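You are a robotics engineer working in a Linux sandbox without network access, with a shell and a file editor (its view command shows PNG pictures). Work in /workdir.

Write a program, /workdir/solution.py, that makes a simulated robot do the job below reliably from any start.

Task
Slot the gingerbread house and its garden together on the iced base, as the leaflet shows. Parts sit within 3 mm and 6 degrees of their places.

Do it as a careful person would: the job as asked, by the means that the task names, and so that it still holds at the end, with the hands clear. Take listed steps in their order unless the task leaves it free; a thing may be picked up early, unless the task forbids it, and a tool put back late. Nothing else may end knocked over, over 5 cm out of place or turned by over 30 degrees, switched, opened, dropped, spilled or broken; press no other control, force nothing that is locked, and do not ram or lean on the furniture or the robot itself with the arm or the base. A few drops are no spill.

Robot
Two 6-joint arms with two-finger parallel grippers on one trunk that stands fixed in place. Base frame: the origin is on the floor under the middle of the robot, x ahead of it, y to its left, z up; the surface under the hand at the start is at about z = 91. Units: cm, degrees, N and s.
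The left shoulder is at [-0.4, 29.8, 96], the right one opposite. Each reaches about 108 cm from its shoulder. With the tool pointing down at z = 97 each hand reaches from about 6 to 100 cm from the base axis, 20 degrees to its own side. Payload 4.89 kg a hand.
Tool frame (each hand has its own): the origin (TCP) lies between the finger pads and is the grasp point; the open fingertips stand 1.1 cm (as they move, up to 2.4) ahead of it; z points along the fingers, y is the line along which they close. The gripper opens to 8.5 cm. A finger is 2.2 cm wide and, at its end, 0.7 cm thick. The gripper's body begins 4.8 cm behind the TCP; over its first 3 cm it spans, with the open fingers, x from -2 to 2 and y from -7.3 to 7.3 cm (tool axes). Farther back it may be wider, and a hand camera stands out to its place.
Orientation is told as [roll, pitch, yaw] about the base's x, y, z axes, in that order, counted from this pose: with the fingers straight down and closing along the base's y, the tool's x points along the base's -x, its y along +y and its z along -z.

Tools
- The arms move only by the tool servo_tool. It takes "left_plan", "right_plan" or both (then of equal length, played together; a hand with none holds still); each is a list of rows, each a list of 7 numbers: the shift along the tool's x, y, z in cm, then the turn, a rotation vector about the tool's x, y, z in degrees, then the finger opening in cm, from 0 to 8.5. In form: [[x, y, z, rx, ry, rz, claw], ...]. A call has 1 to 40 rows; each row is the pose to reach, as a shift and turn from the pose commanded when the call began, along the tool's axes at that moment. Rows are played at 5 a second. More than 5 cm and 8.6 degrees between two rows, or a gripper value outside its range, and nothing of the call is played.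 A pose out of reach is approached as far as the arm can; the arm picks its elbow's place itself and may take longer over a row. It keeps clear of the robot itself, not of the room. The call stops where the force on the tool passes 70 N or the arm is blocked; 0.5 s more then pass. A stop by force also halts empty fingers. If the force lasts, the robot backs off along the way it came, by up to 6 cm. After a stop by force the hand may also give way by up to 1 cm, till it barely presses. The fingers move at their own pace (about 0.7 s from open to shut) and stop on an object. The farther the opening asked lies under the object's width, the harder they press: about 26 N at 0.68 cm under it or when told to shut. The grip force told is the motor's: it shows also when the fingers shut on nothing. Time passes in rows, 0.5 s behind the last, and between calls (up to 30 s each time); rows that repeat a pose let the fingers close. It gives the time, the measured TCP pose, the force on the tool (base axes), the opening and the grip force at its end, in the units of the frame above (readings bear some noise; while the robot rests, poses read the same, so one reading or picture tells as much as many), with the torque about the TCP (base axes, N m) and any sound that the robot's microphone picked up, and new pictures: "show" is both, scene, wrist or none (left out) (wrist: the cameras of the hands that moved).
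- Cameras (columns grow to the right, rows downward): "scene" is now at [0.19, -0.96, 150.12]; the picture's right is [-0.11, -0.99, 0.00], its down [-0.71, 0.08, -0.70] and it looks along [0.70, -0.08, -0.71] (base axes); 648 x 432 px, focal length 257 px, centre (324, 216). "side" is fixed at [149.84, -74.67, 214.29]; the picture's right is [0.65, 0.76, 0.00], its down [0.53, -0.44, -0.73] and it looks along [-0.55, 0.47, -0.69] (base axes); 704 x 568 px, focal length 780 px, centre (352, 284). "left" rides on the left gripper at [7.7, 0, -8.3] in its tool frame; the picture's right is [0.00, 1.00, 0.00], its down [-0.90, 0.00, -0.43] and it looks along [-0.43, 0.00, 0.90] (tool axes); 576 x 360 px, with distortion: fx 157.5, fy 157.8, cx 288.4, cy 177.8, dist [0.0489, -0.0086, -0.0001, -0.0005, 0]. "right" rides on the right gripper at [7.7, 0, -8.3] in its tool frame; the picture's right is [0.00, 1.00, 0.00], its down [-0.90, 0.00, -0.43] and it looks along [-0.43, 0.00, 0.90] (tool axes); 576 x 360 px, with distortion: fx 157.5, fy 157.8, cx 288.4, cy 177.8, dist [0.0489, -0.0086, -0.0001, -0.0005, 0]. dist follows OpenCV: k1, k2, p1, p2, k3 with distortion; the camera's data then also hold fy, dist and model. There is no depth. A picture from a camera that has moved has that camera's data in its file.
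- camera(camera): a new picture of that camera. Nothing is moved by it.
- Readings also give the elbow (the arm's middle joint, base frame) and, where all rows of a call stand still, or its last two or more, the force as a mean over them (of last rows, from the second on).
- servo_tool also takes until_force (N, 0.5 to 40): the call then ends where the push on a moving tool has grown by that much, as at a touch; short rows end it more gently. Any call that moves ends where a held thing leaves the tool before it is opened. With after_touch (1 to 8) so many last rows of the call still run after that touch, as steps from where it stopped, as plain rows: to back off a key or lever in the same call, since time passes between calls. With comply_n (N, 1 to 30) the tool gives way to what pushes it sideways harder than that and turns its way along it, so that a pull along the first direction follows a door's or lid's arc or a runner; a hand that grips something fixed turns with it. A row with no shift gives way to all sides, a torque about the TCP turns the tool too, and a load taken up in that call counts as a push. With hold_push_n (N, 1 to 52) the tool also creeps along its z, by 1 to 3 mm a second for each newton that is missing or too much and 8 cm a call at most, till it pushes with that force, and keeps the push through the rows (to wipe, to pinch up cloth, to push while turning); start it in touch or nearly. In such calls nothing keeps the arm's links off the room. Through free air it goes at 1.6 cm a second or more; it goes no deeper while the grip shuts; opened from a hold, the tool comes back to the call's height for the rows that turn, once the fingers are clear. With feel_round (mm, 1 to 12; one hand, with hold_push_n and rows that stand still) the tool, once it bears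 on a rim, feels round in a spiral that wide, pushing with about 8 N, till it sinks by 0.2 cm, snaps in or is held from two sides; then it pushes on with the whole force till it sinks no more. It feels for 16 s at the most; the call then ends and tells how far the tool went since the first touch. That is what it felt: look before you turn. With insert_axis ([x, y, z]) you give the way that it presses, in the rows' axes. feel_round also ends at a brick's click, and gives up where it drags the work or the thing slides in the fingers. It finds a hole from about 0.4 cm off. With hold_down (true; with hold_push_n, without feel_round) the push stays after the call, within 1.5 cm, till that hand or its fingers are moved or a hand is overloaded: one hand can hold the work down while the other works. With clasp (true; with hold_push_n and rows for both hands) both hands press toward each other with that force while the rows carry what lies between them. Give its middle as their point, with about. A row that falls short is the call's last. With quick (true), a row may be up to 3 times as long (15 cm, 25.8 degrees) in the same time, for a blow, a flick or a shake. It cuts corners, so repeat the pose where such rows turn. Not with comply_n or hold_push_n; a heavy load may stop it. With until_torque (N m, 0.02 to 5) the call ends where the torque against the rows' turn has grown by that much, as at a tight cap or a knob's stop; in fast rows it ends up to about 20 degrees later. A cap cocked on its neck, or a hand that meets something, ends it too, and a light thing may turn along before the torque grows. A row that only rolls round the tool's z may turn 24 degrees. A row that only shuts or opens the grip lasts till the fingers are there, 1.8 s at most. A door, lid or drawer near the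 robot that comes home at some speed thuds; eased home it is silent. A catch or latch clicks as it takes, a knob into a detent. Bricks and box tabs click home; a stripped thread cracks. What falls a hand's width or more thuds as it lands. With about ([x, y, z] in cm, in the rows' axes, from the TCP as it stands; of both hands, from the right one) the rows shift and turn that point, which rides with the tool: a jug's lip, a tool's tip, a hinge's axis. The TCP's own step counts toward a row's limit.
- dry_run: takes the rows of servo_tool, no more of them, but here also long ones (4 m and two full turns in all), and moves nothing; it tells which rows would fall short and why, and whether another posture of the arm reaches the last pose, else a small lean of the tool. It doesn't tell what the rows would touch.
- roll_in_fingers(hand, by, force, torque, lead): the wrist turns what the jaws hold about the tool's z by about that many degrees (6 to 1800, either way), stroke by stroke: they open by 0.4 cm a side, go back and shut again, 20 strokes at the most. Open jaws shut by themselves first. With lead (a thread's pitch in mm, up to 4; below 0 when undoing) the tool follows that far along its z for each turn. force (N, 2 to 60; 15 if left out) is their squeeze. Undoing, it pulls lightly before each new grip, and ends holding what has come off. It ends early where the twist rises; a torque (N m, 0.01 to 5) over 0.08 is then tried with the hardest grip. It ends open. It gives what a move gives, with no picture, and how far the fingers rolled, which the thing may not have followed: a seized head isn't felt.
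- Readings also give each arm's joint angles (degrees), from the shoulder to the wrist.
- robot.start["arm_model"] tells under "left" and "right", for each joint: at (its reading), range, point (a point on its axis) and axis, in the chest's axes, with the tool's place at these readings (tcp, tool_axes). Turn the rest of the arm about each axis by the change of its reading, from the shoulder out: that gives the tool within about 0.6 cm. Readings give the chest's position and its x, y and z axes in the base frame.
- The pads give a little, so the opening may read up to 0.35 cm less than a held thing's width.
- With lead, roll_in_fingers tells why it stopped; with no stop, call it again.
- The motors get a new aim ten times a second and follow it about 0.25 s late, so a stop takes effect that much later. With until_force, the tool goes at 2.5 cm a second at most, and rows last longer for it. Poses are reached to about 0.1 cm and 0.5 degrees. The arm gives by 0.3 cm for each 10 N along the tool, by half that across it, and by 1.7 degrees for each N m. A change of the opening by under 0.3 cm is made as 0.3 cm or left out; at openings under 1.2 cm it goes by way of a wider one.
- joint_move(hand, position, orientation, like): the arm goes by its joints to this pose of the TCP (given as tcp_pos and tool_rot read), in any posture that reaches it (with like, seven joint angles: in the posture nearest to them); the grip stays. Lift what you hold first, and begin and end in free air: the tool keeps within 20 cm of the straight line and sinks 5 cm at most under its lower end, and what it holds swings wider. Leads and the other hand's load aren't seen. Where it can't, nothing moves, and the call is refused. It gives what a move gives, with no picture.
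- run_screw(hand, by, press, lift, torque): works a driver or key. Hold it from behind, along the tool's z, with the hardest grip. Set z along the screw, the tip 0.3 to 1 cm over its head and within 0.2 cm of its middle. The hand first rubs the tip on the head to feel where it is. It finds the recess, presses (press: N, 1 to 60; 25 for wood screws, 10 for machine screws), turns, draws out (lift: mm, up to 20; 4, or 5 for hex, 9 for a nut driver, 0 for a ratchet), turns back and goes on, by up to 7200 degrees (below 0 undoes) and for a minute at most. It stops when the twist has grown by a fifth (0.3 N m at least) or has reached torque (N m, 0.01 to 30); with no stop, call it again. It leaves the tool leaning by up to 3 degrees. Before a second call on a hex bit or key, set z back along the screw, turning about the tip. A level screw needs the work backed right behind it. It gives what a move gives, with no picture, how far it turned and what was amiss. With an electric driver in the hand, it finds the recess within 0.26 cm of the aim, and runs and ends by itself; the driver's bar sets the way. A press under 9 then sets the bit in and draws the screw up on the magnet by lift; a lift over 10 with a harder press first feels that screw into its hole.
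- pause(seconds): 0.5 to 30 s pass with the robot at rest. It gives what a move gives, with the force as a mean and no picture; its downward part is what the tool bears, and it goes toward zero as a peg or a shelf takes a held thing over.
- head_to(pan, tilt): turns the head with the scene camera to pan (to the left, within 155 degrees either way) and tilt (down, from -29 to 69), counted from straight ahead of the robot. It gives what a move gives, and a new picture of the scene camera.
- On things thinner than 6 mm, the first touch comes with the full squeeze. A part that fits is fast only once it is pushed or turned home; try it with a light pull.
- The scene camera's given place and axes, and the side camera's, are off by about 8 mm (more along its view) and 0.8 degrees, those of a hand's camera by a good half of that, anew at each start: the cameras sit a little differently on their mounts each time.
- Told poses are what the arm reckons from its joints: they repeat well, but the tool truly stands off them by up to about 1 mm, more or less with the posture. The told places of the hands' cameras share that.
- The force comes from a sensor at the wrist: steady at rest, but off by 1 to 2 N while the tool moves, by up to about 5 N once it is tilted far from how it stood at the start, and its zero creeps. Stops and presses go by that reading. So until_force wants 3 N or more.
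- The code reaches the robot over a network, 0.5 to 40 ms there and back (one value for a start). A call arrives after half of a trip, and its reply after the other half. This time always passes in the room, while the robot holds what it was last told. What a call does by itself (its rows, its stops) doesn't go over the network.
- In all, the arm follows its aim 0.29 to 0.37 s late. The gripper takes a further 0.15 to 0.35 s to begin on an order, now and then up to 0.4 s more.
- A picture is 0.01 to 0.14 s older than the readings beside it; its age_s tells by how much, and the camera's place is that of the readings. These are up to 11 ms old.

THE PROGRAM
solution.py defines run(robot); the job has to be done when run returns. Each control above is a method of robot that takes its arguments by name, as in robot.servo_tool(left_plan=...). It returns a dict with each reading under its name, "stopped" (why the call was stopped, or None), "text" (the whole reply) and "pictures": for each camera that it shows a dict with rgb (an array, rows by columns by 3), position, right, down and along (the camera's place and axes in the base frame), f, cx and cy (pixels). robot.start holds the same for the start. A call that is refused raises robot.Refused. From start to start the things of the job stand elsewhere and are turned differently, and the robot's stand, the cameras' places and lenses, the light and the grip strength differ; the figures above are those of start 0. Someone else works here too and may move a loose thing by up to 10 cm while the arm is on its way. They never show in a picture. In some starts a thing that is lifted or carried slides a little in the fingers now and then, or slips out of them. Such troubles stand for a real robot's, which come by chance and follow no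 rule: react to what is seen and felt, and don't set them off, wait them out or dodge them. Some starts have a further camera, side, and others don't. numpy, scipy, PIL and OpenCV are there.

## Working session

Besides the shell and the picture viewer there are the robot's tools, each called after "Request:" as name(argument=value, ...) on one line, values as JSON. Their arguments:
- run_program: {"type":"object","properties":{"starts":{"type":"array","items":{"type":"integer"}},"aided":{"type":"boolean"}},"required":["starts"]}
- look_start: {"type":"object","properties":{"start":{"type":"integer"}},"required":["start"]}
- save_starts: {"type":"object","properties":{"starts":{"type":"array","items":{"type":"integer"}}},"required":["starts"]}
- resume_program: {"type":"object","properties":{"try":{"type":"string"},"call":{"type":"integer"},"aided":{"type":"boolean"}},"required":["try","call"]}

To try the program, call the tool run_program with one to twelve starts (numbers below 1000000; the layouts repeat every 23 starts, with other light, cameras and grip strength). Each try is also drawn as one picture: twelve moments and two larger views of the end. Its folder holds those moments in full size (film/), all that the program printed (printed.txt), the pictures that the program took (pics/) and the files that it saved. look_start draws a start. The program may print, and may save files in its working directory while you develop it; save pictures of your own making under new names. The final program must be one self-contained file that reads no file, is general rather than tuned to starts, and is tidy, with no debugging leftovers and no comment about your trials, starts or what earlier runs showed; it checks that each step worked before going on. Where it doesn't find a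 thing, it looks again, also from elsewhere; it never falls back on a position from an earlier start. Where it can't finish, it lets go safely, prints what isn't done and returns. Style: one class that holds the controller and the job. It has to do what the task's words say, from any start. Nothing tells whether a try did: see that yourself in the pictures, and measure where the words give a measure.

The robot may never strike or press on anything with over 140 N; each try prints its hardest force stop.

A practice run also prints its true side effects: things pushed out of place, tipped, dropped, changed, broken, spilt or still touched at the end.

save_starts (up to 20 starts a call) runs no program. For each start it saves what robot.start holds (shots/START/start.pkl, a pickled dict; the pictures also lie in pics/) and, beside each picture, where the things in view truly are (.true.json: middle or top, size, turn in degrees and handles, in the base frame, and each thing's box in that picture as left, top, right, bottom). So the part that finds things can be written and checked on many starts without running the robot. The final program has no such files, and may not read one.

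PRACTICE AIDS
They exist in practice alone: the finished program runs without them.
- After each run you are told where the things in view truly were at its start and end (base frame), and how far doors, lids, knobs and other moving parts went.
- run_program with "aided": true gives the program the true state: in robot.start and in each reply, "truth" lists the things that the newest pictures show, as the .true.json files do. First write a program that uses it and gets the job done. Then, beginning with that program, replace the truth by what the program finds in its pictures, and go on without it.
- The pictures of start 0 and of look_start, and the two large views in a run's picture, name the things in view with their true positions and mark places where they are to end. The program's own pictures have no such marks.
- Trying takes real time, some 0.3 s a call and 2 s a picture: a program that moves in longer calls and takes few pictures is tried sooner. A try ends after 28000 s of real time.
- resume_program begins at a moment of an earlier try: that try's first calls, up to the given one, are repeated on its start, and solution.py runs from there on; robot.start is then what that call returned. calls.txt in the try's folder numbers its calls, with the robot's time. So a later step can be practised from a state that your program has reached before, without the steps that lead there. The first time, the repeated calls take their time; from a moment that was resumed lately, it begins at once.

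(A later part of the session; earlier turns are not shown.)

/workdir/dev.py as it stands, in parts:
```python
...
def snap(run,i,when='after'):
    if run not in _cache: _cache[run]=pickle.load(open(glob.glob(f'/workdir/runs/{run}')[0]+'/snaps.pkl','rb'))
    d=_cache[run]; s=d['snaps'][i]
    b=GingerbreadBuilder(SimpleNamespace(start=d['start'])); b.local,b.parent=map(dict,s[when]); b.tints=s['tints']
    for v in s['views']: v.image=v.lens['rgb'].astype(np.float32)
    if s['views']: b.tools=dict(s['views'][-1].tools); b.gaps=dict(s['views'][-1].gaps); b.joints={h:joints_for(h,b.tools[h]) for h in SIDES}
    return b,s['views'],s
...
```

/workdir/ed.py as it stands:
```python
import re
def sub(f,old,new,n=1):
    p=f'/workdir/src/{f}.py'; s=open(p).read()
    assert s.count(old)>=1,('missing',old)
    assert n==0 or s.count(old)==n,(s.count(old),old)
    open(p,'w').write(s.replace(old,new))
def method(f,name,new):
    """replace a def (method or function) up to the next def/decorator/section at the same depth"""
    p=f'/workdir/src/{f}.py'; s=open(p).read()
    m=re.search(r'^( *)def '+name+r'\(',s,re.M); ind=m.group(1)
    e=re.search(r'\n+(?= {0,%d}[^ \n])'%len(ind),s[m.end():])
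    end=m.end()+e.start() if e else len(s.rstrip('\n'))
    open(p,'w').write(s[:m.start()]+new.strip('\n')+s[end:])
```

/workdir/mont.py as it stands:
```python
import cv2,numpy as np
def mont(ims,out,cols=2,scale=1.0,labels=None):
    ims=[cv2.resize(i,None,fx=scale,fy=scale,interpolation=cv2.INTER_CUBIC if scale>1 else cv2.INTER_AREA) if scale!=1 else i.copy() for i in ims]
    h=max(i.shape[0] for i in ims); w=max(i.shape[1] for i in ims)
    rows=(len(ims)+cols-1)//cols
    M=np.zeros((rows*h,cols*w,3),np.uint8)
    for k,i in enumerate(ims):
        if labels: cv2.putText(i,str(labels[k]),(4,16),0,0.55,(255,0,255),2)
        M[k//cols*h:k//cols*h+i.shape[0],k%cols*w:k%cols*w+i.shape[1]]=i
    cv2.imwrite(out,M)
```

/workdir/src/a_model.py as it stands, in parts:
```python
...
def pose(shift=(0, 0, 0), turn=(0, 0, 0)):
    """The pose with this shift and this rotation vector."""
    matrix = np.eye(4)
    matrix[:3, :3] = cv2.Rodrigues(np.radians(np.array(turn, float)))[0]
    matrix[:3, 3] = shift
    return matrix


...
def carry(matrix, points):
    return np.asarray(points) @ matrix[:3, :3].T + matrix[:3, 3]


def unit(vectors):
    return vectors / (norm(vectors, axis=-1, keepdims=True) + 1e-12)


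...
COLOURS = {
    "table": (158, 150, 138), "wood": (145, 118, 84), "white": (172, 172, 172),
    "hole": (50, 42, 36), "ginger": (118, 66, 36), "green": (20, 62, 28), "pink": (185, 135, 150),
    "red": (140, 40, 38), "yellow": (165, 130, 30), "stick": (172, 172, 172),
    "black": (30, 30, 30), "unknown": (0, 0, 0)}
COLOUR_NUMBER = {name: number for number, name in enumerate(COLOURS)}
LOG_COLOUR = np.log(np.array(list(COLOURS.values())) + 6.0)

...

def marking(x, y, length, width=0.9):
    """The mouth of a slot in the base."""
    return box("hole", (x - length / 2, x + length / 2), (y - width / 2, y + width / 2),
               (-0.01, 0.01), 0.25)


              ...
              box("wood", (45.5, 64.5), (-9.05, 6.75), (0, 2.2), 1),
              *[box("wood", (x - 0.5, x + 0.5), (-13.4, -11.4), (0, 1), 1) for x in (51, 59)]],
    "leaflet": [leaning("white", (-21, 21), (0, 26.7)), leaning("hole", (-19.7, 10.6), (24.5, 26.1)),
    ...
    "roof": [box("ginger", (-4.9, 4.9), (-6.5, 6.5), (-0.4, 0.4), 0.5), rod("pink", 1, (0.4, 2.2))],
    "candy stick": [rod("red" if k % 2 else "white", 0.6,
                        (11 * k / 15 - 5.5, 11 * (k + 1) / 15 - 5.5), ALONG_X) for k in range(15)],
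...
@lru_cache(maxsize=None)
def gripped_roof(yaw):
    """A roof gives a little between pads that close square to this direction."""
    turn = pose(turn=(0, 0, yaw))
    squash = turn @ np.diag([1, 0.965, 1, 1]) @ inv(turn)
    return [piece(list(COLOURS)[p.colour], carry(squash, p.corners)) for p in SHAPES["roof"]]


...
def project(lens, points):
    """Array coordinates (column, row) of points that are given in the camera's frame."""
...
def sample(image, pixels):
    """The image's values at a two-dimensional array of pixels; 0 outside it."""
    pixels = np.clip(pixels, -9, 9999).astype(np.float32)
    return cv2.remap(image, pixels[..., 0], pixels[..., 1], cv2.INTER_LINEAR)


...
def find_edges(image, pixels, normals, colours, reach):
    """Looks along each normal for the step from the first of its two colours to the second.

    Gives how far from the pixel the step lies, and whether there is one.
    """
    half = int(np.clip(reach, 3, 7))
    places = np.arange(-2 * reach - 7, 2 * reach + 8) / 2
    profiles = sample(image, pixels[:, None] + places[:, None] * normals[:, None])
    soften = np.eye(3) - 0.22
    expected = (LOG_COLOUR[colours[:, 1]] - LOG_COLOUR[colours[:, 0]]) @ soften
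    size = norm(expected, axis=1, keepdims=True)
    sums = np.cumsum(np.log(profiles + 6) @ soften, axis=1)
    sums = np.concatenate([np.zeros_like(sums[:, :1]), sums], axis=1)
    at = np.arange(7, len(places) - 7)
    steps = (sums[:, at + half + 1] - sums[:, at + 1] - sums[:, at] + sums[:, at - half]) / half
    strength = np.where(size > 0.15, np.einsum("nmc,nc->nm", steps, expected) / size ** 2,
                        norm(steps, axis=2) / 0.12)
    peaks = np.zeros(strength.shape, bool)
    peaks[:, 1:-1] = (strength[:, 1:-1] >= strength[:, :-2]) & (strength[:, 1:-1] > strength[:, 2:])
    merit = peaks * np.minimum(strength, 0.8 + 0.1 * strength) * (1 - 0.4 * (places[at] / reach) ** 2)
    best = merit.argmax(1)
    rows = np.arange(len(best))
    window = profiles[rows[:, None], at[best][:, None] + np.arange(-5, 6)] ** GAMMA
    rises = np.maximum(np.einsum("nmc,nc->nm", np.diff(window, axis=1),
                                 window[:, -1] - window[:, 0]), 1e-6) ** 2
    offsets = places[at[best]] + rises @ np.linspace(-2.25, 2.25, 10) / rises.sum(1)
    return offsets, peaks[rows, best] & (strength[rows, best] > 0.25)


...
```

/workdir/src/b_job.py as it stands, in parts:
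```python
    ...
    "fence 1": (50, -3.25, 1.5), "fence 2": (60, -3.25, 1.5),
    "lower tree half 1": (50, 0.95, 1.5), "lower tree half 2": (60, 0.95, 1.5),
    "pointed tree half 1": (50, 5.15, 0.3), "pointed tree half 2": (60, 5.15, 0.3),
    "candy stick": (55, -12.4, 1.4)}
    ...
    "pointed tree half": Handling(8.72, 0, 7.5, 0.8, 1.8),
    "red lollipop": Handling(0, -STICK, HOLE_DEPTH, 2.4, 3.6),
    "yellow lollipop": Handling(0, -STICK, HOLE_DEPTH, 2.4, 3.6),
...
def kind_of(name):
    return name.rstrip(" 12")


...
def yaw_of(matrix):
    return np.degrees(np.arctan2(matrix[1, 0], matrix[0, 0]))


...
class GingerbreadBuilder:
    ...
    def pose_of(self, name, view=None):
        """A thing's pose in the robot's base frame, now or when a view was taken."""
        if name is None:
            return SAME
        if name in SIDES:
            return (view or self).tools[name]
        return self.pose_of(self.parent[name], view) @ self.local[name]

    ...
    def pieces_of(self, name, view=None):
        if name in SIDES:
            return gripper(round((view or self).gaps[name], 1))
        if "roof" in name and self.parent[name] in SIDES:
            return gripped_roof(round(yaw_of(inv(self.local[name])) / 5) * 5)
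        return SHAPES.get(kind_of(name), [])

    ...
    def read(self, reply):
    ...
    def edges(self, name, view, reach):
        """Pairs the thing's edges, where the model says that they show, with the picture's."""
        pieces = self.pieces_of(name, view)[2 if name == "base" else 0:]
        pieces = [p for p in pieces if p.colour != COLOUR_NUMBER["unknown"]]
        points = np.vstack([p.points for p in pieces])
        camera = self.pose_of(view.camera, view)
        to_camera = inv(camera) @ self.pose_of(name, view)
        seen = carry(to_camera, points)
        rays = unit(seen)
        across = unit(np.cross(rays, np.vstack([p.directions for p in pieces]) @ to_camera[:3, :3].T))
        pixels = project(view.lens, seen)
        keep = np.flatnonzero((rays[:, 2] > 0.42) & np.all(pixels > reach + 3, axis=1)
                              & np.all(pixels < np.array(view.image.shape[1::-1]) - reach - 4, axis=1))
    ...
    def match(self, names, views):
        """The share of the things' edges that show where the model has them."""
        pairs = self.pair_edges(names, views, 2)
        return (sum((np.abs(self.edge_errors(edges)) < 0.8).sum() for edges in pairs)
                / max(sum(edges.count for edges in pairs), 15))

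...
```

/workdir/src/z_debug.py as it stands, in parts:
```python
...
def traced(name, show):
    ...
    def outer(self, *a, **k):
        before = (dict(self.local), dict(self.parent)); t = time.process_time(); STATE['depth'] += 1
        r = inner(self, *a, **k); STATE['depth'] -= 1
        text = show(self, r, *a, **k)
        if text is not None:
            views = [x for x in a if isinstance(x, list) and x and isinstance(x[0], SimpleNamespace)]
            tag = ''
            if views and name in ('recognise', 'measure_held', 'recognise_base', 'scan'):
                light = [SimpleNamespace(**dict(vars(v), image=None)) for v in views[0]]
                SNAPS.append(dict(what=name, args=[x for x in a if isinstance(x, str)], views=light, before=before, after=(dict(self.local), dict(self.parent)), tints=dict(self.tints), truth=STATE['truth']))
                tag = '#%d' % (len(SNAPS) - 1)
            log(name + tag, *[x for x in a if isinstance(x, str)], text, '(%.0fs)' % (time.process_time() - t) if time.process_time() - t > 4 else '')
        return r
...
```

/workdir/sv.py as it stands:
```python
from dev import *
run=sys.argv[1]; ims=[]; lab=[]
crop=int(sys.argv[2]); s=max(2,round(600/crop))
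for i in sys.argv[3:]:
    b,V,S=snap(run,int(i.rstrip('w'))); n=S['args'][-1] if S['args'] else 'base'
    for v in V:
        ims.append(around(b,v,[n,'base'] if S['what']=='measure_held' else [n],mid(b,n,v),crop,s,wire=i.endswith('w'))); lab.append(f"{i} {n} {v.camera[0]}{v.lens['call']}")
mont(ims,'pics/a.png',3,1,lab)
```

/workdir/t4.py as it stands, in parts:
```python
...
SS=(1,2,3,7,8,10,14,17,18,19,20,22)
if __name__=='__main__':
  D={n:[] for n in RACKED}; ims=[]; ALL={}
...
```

View /workdir/pics/a.png

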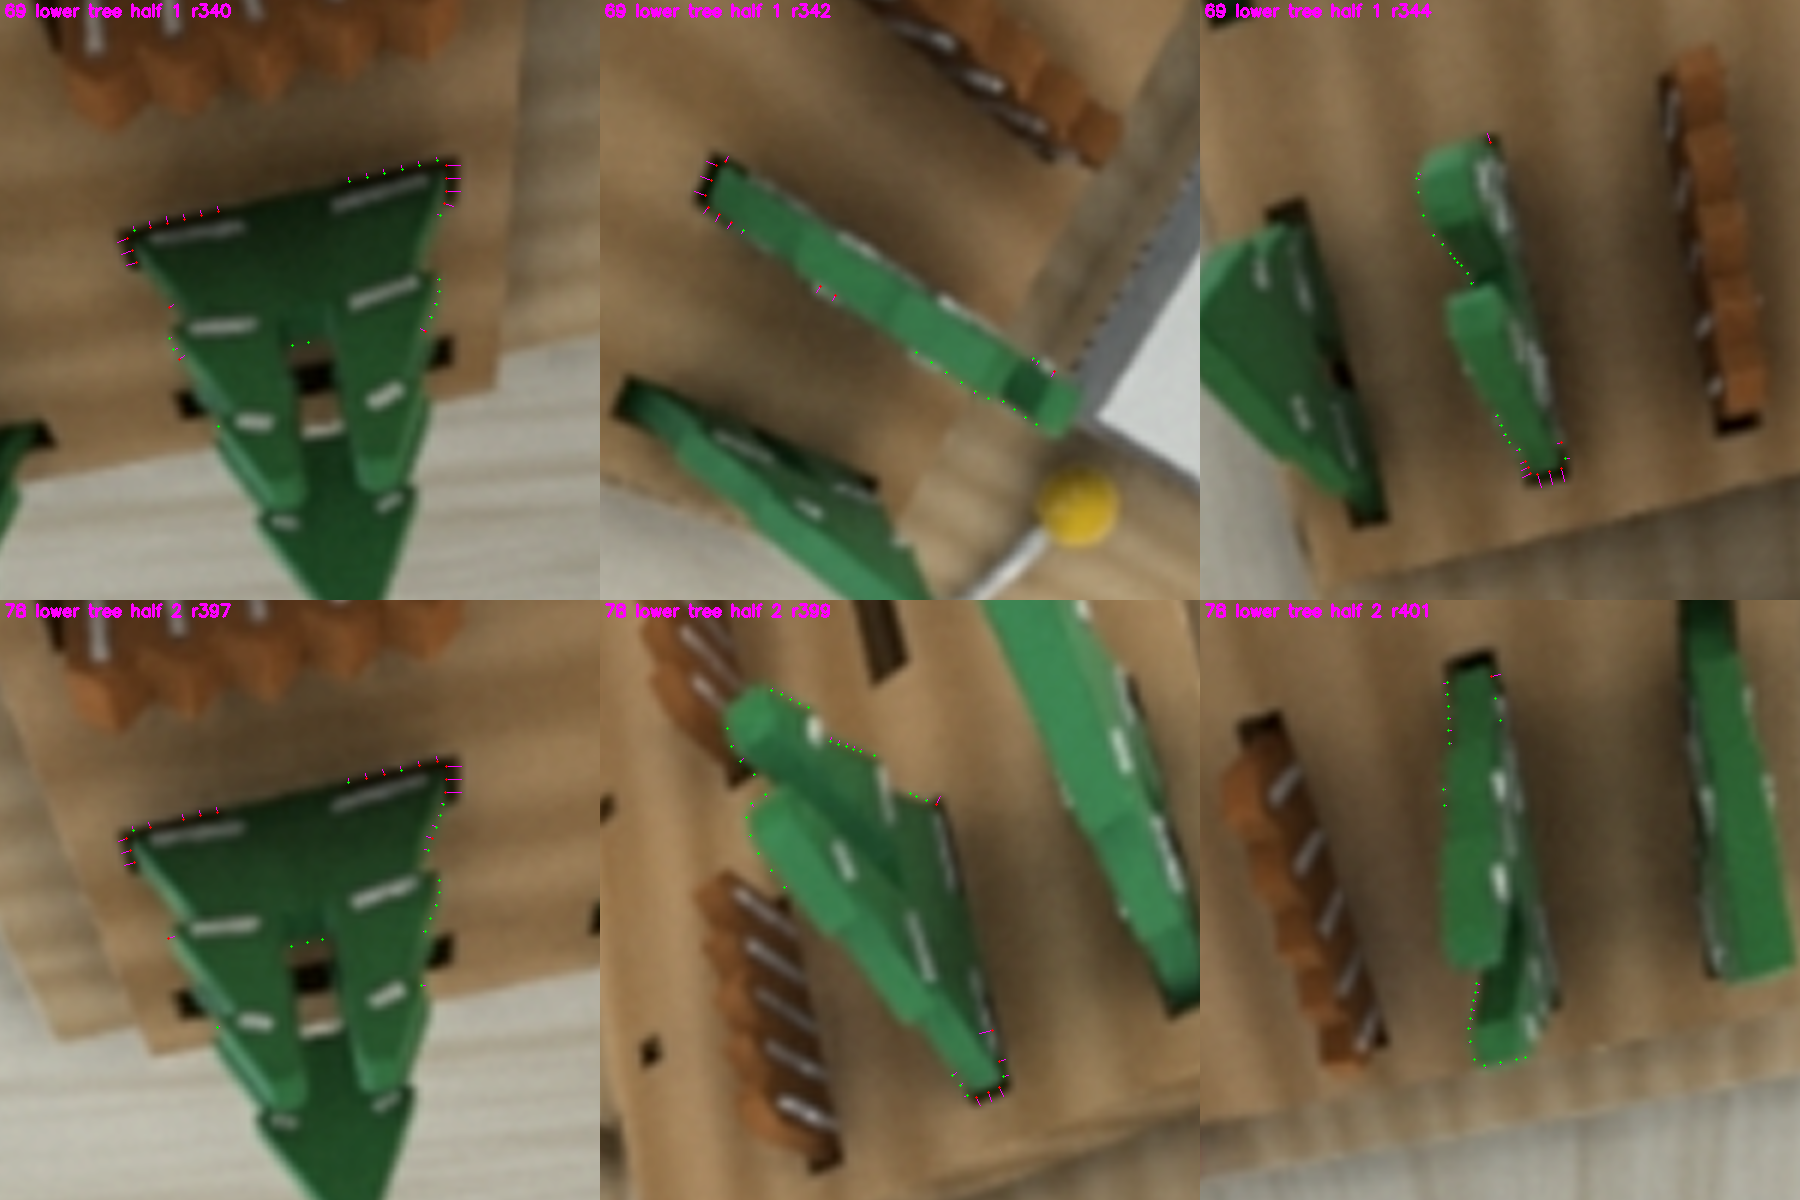

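```bash
cd /workdir
cat > t7.py <<'E'
from dev import *
import dev
b,V,S=snap('015_start12',69); n='lower tree half 1'
fe=dev.find_edges
def spy(image,pixels,normals,colours,reach):
    o,f=fe(image,pixels,normals,colours,reach)
    for k in np.flatnonzero(~f)[::4]:
        pr=sample(image,pixels[k][None,None]+np.array([-3,-1.5,0,1.5,3])[None,:,None]*normals[k])[0]
        print(pixels[k].round(),[list(COLOURS)[c] for c in colours[k]],pr.round().astype(int).tolist())
    print(f.mean(),len(f))
    return o,f
dev.find_edges=spy
b.edges(n,V[1],2)
E
python3 t7.py
```

```text
[265.  93.] ['wood', 'green'] [[65, 55, 37], [60, 58, 41], [55, 75, 51], [43, 80, 49], [38, 80, 47]]
[273.  99.] ['wood', 'green'] [[60, 50, 33], [55, 54, 35], [54, 76, 48], [46, 91, 54], [44, 95, 56]]
[287. 108.] ['wood', 'green'] [[69, 58, 39], [68, 63, 43], [58, 75, 48], [49, 91, 57], [46, 95, 59]]
[315. 124.] ['wood', 'green'] [[60, 59, 42], [62, 80, 53], [61, 101, 63], [52, 100, 60], [49, 94, 57]]
[318. 119.] ['white', 'green'] [[85, 91, 87], [75, 92, 78], [57, 91, 64], [52, 94, 61], [53, 93, 60]]
0.575 40
```

```bash
cd /workdir; cat > t7.py <<'E'
from dev import *
def rect(b,v,n,xr,yr,z,s=30):
    u,w=np.meshgrid(np.arange(*xr,1/s),np.arange(yr[1],yr[0],-1/s))
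    X=carry(inv(b.pose_of(v.camera,v))@b.pose_of(n,v),np.dstack([u,w,np.full(u.shape,z)]))
    im=np.clip(sample(v.image,project(v.lens,X))[...,::-1]*1.4,0,255).astype(np.uint8).copy()
    for a in range(int(xr[0]),int(xr[1])+1):
        cv2.line(im,(int((a-xr[0])*s),0),(int((a-xr[0])*s),10),(255,255,0),1); cv2.putText(im,str(a),(int((a-xr[0])*s)-5,36),0,.35,(255,255,0))
    for a in range(int(yr[0]),int(yr[1])+1):
        cv2.line(im,(0,int((yr[1]-a)*s)),(10,int((yr[1]-a)*s)),(255,255,0),1); cv2.putText(im,str(a),(12,int((yr[1]-a)*s)+4),0,.35,(255,255,0))
    return im
if __name__=='__main__':
  best={0:[],55:[]}
  for i in range(46,117):
    b,V,S=snap('015_start12',i)
    for k,v in enumerate(V):
        for x in best:
            p=carry(inv(b.pose_of(v.camera,v))@b.pose_of('board'),(x,-2,2.2)); px=project(v.lens,p)
            if 60<px[0]<520 and 40<px[1]<170 and (x==0 or i>98): best[x].append((norm(p)/abs(unit(b.pose_of(v.camera,v)[:3,3]-carry(b.pose_of('board'),(x,-2,2.2)))[2]),i,k))
  ims=[]
  for x in best:
    for _,i,k in sorted(best[x])[:2]:
        b,V,S=snap('015_start12',i); ims.append(rect(b,V[k],'board',(x-11,x+11),(-14,8),2.2)); print(_,i,k)
  mont(ims,'pics/a.png',2,1)
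E
python3 t7.py
```

```text
32.84027861800575 70 0
33.88763093848736 70 1
15.89159406364268 99 1
15.89159406364268 100 1
```

View /workdir/pics/a.png

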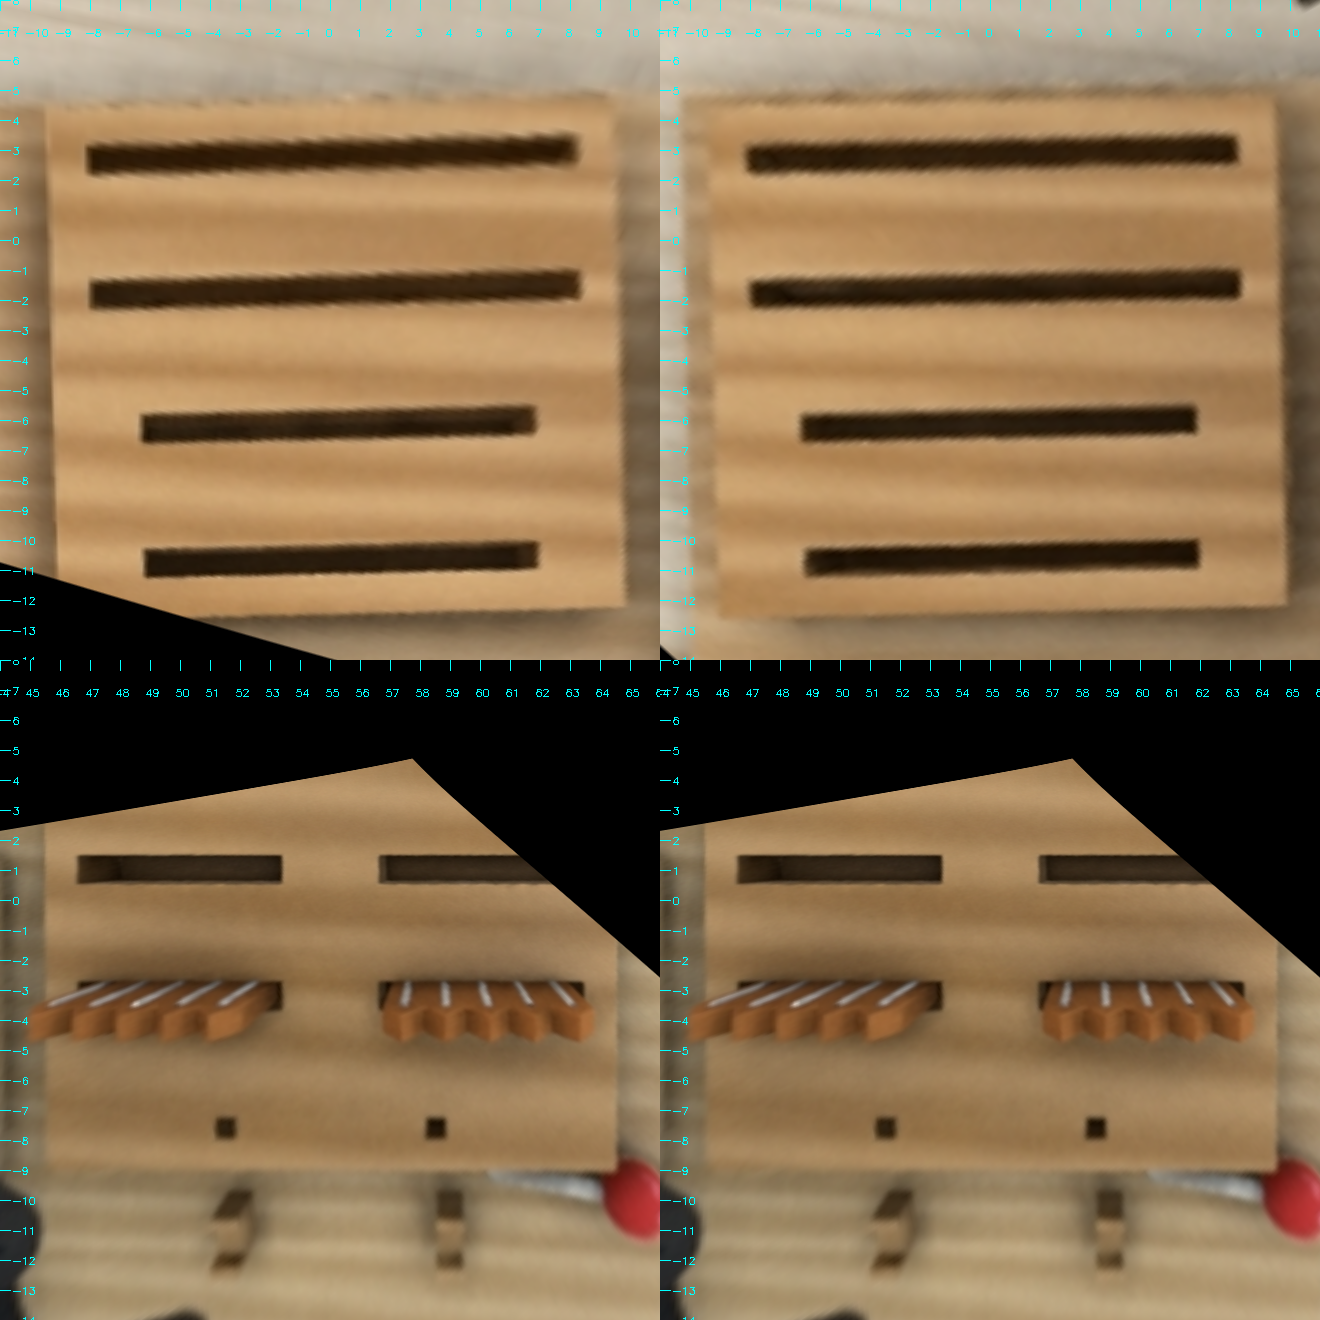

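```bash
cd /workdir; cat > e1.py <<'E'
from ed import *
sub('a_model','''def marking(x, y, length, width=0.9):
    """The mouth of a slot in the base."""
    return box("hole", (x - length / 2, x + length / 2), (y - width / 2, y + width / 2),
               (-0.01, 0.01), 0.25)''','''def marking(x, y, length, width=0.9, z=0):
    """The mouth of a slot."""
    return box("hole", (x - length / 2, x + length / 2), (y - width / 2, y + width / 2),
               (z - 0.01, z + 0.01), max(0.25, length / 20))''')
sub('a_model','''              *[box("wood", (x - 0.5, x + 0.5), (-13.4, -11.4), (0, 1), 1) for x in (51, 59)]],''',
'''              *[box("wood", (x - 0.5, x + 0.5), (-13.4, -11.4), (0, 1), 1) for x in (51, 59)],
              *[marking(0, y, 16.3 if y >= 0 else 13.1, z=2.2) for y in (-9, -4.5, 0, 4.5)],
              *[marking(x, y, 6.8, z=2.2) for x, y in product((50, 60), (-3.2, 1, 5.2))],
              *[marking(x, -7.6, 0.66, 0.66, 2.2) for x in (51.5, 58.5)]],''')
sub('a_model','''[rod("red" if k % 2 else "white", 0.6,''','''[rod("red" if k % 2 else "stick", 0.6,''')
sub('a_model','''    size = norm(expected, axis=1, keepdims=True)
''','''    size = norm(expected, axis=1, keepdims=True) + 1e-6
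''')
sub('a_model','''LOG_COLOUR = ''','''UNMEASURED = [COLOUR_NUMBER[name] for name in ("white", "wood", "unknown")]
LOG_COLOUR = ''')
sub('a_model','''def gripped_roof(yaw):
    """A roof gives a little between pads that close square to this direction."""
    turn = pose(turn=(0, 0, yaw))
    squash = turn @ np.diag([1, 0.965, 1, 1]) @ inv(turn)''','''def gripped_roof(yaw, force):
    """A roof gives a little between pads that close square to this direction."""
    turn = pose(turn=(0, 0, yaw))
    squash = turn @ np.diag([1, 0.985 - 0.004 * force, 1, 1]) @ inv(turn)''')
sub('b_job','''            return gripped_roof(round(yaw_of(inv(self.local[name])) / 5) * 5)''',
'''            return gripped_roof(round(yaw_of(inv(self.local[name])) / 5) * 5,
                                round(self.grips[self.parent[name]]))''')
sub('b_job','''        pieces = self.pieces_of(name, view)[2 if name == "base" else 0:]
        pieces = [p for p in pieces if p.colour != COLOUR_NUMBER["unknown"]]
''','''        pieces = [p for p in self.pieces_of(name, view) if p.colour not in UNMEASURED]
''')
s=open('src/b_job.py').read()
s=s.replace('-3.25','-3.2').replace('0.95, 1.5','1, 1.5').replace('5.15, 0.3','5.2, 0.3').replace('HOLE_DEPTH, 2.4, 3.6','HOLE_DEPTH, 2.2, 3.6')
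open('src/b_job.py','w').write(s)
sub('dev','','',0) if 0 else None
s=open('dev.py').read()
s=s.replace("b.tints=s['tints']","b.tints=s['tints']; b.grips=dict(s.get('grips',{'left':5,'right':5}))")
open('dev.py','w').write(s)
sub('z_debug',"tints=dict(self.tints),","tints=dict(self.tints), grips=dict(self.grips),")
E
python3 e1.py; cat > t8.py <<'E'
from dev import *
import dev,collections
col=collections.defaultdict(list)
fe=dev.find_edges
def spy(image,pixels,normals,colours,reach):
    pr=sample(image,pixels[:,None]+np.array([-2.5,2.5])[None,:,None]*normals[:,None])
    for p,c in zip(pr,colours):
        for k in (0,1): col[list(COLOURS)[c[k]]].append(p[k])
    return fe(image,pixels,normals,colours,reach)
dev.find_edges=spy
R=collections.defaultdict(list)
for i in range(0,117):
    b,V,S=snap('015_start12',i)
    if S['what'] in('recognise','measure_held'):
        n=S['args'][-1]; R[kind_of(n),b.parent[n]].append(b.match([n],V))
for k,v in R.items(): print(k,np.round(v,2))
for k,v in col.items(): print(k,len(v),np.percentile(v,[20,50,80],axis=0).round().astype(int).tolist())
E
python3 t8.py
```

```text
('roof', None) [0.87 0.8  0.88 0.81]
('red lollipop', None) [0.76 0.78]
('yellow lollipop', None) [0.7  0.79 0.85 0.82 0.77 0.76]
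('window gable', 'board') [0.69]
('window gable', 'left') [0.72 0.74]
('window gable', 'base') [0.87]
('door gable', 'board') [0.61]
('door gable', 'left') [0.66 0.67]
('door gable', 'base') [0.71]
('wall', 'board') [0.78 0.87]
('wall', 'left') [0.7  0.77 0.68 0.7 ]
('wall', 'base') [0.72 0.68]
('roof', 'left') [0.49 0.51 0.78 0.81]
('roof', 'base') [0.76 0.79]
('candy stick', 'board') [0.76]
('candy stick', 'left') [0.68 0.73]
('candy stick', 'base') [0.68]
('lower tree half', 'board') [0.39 0.53 0.49]
('lower tree half', 'right') [0.58 0.65 0.56 0.53]
('lower tree half', 'base') [0.76 0.76]
('pointed tree half', 'board') [0.7 0.7]
('pointed tree half', 'right') [0.61 0.66 0.74 0.68]
('pointed tree half', 'base') [0.6  0.78]
('red lollipop', 'right') [0.73 0.66]
('red lollipop', 'base') [0.84]
table 2211 [[91, 87, 78], [125, 119, 107], [140, 135, 124]]
ginger 7198 [[73, 44, 23], [90, 57, 30], [103, 66, 39]]
pink 965 [[76, 53, 57], [109, 76, 82], [141, 104, 112]]
wood 4516 [[70, 58, 41], [94, 78, 57], [115, 96, 71]]
red 1342 [[87, 27, 26], [107, 33, 32], [117, 44, 43]]
stick 2338 [[114, 107, 102], [139, 135, 131], [151, 147, 145]]
yellow 709 [[92, 70, 16], [120, 94, 23], [141, 114, 33]]
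white 3803 [[88, 85, 82], [114, 112, 109], [135, 133, 130]]
hole 194 [[24, 16, 5], [44, 35, 26], [70, 64, 53]]
black 338 [[14, 11, 11], [41, 39, 38], [61, 60, 59]]
green 2642 [[31, 55, 31], [38, 68, 41], [49, 87, 56]]
```

```bash
cd /workdir; cat > e1.py <<'E'
from ed import *
sub('a_model','''    "table": (158, 150, 138), "wood": (145, 118, 84), "white": (172, 172, 172),
    "hole": (50, 42, 36), "ginger": (118, 66, 36), "green": (20, 62, 28), "pink": (185, 135, 150),
    "red": (140, 40, 38), "yellow": (165, 130, 30), "stick": (172, 172, 172),
    "black": (30, 30, 30), "unknown": (0, 0, 0)}''','''    "table": (130, 124, 112), "wood": (112, 92, 66), "white": (135, 133, 130),
    "hole": (42, 34, 26), "ginger": (96, 55, 28), "green": (30, 68, 38), "pink": (135, 95, 104),
    "red": (112, 32, 31), "yellow": (128, 100, 23), "stick": (148, 146, 143),
    "black": (30, 29, 28), "unknown": (0, 0, 0)}''')
E
python3 e1.py; python3 t8.py | head -23; python3 sv.py 015_start12 200 49 51 53
```

```text
('roof', None) [0.86 0.8  0.88 0.8 ]
('red lollipop', None) [0.76 0.78]
('yellow lollipop', None) [0.7  0.8  0.85 0.82 0.78 0.76]
('window gable', 'board') [0.71]
('window gable', 'left') [0.72 0.75]
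('window gable', 'base') [0.87]
('door gable', 'board') [0.61]
('door gable', 'left') [0.66 0.68]
('door gable', 'base') [0.72]
('wall', 'board') [0.78 0.87]
('wall', 'left') [0.71 0.77 0.68 0.7 ]
('wall', 'base') [0.74 0.68]
('roof', 'left') [0.5  0.51 0.79 0.82]
('roof', 'base') [0.76 0.79]
('candy stick', 'board') [0.76]
('candy stick', 'left') [0.68 0.73]
('candy stick', 'base') [0.69]
('lower tree half', 'board') [0.72 0.8  0.74]
('lower tree half', 'right') [0.6  0.65 0.63 0.63]
('lower tree half', 'base') [0.79 0.78]
('pointed tree half', 'board') [0.87 0.75]
('pointed tree half', 'right') [0.67 0.73 0.77 0.7 ]
('pointed tree half', 'base') [0.64 0.84]
```

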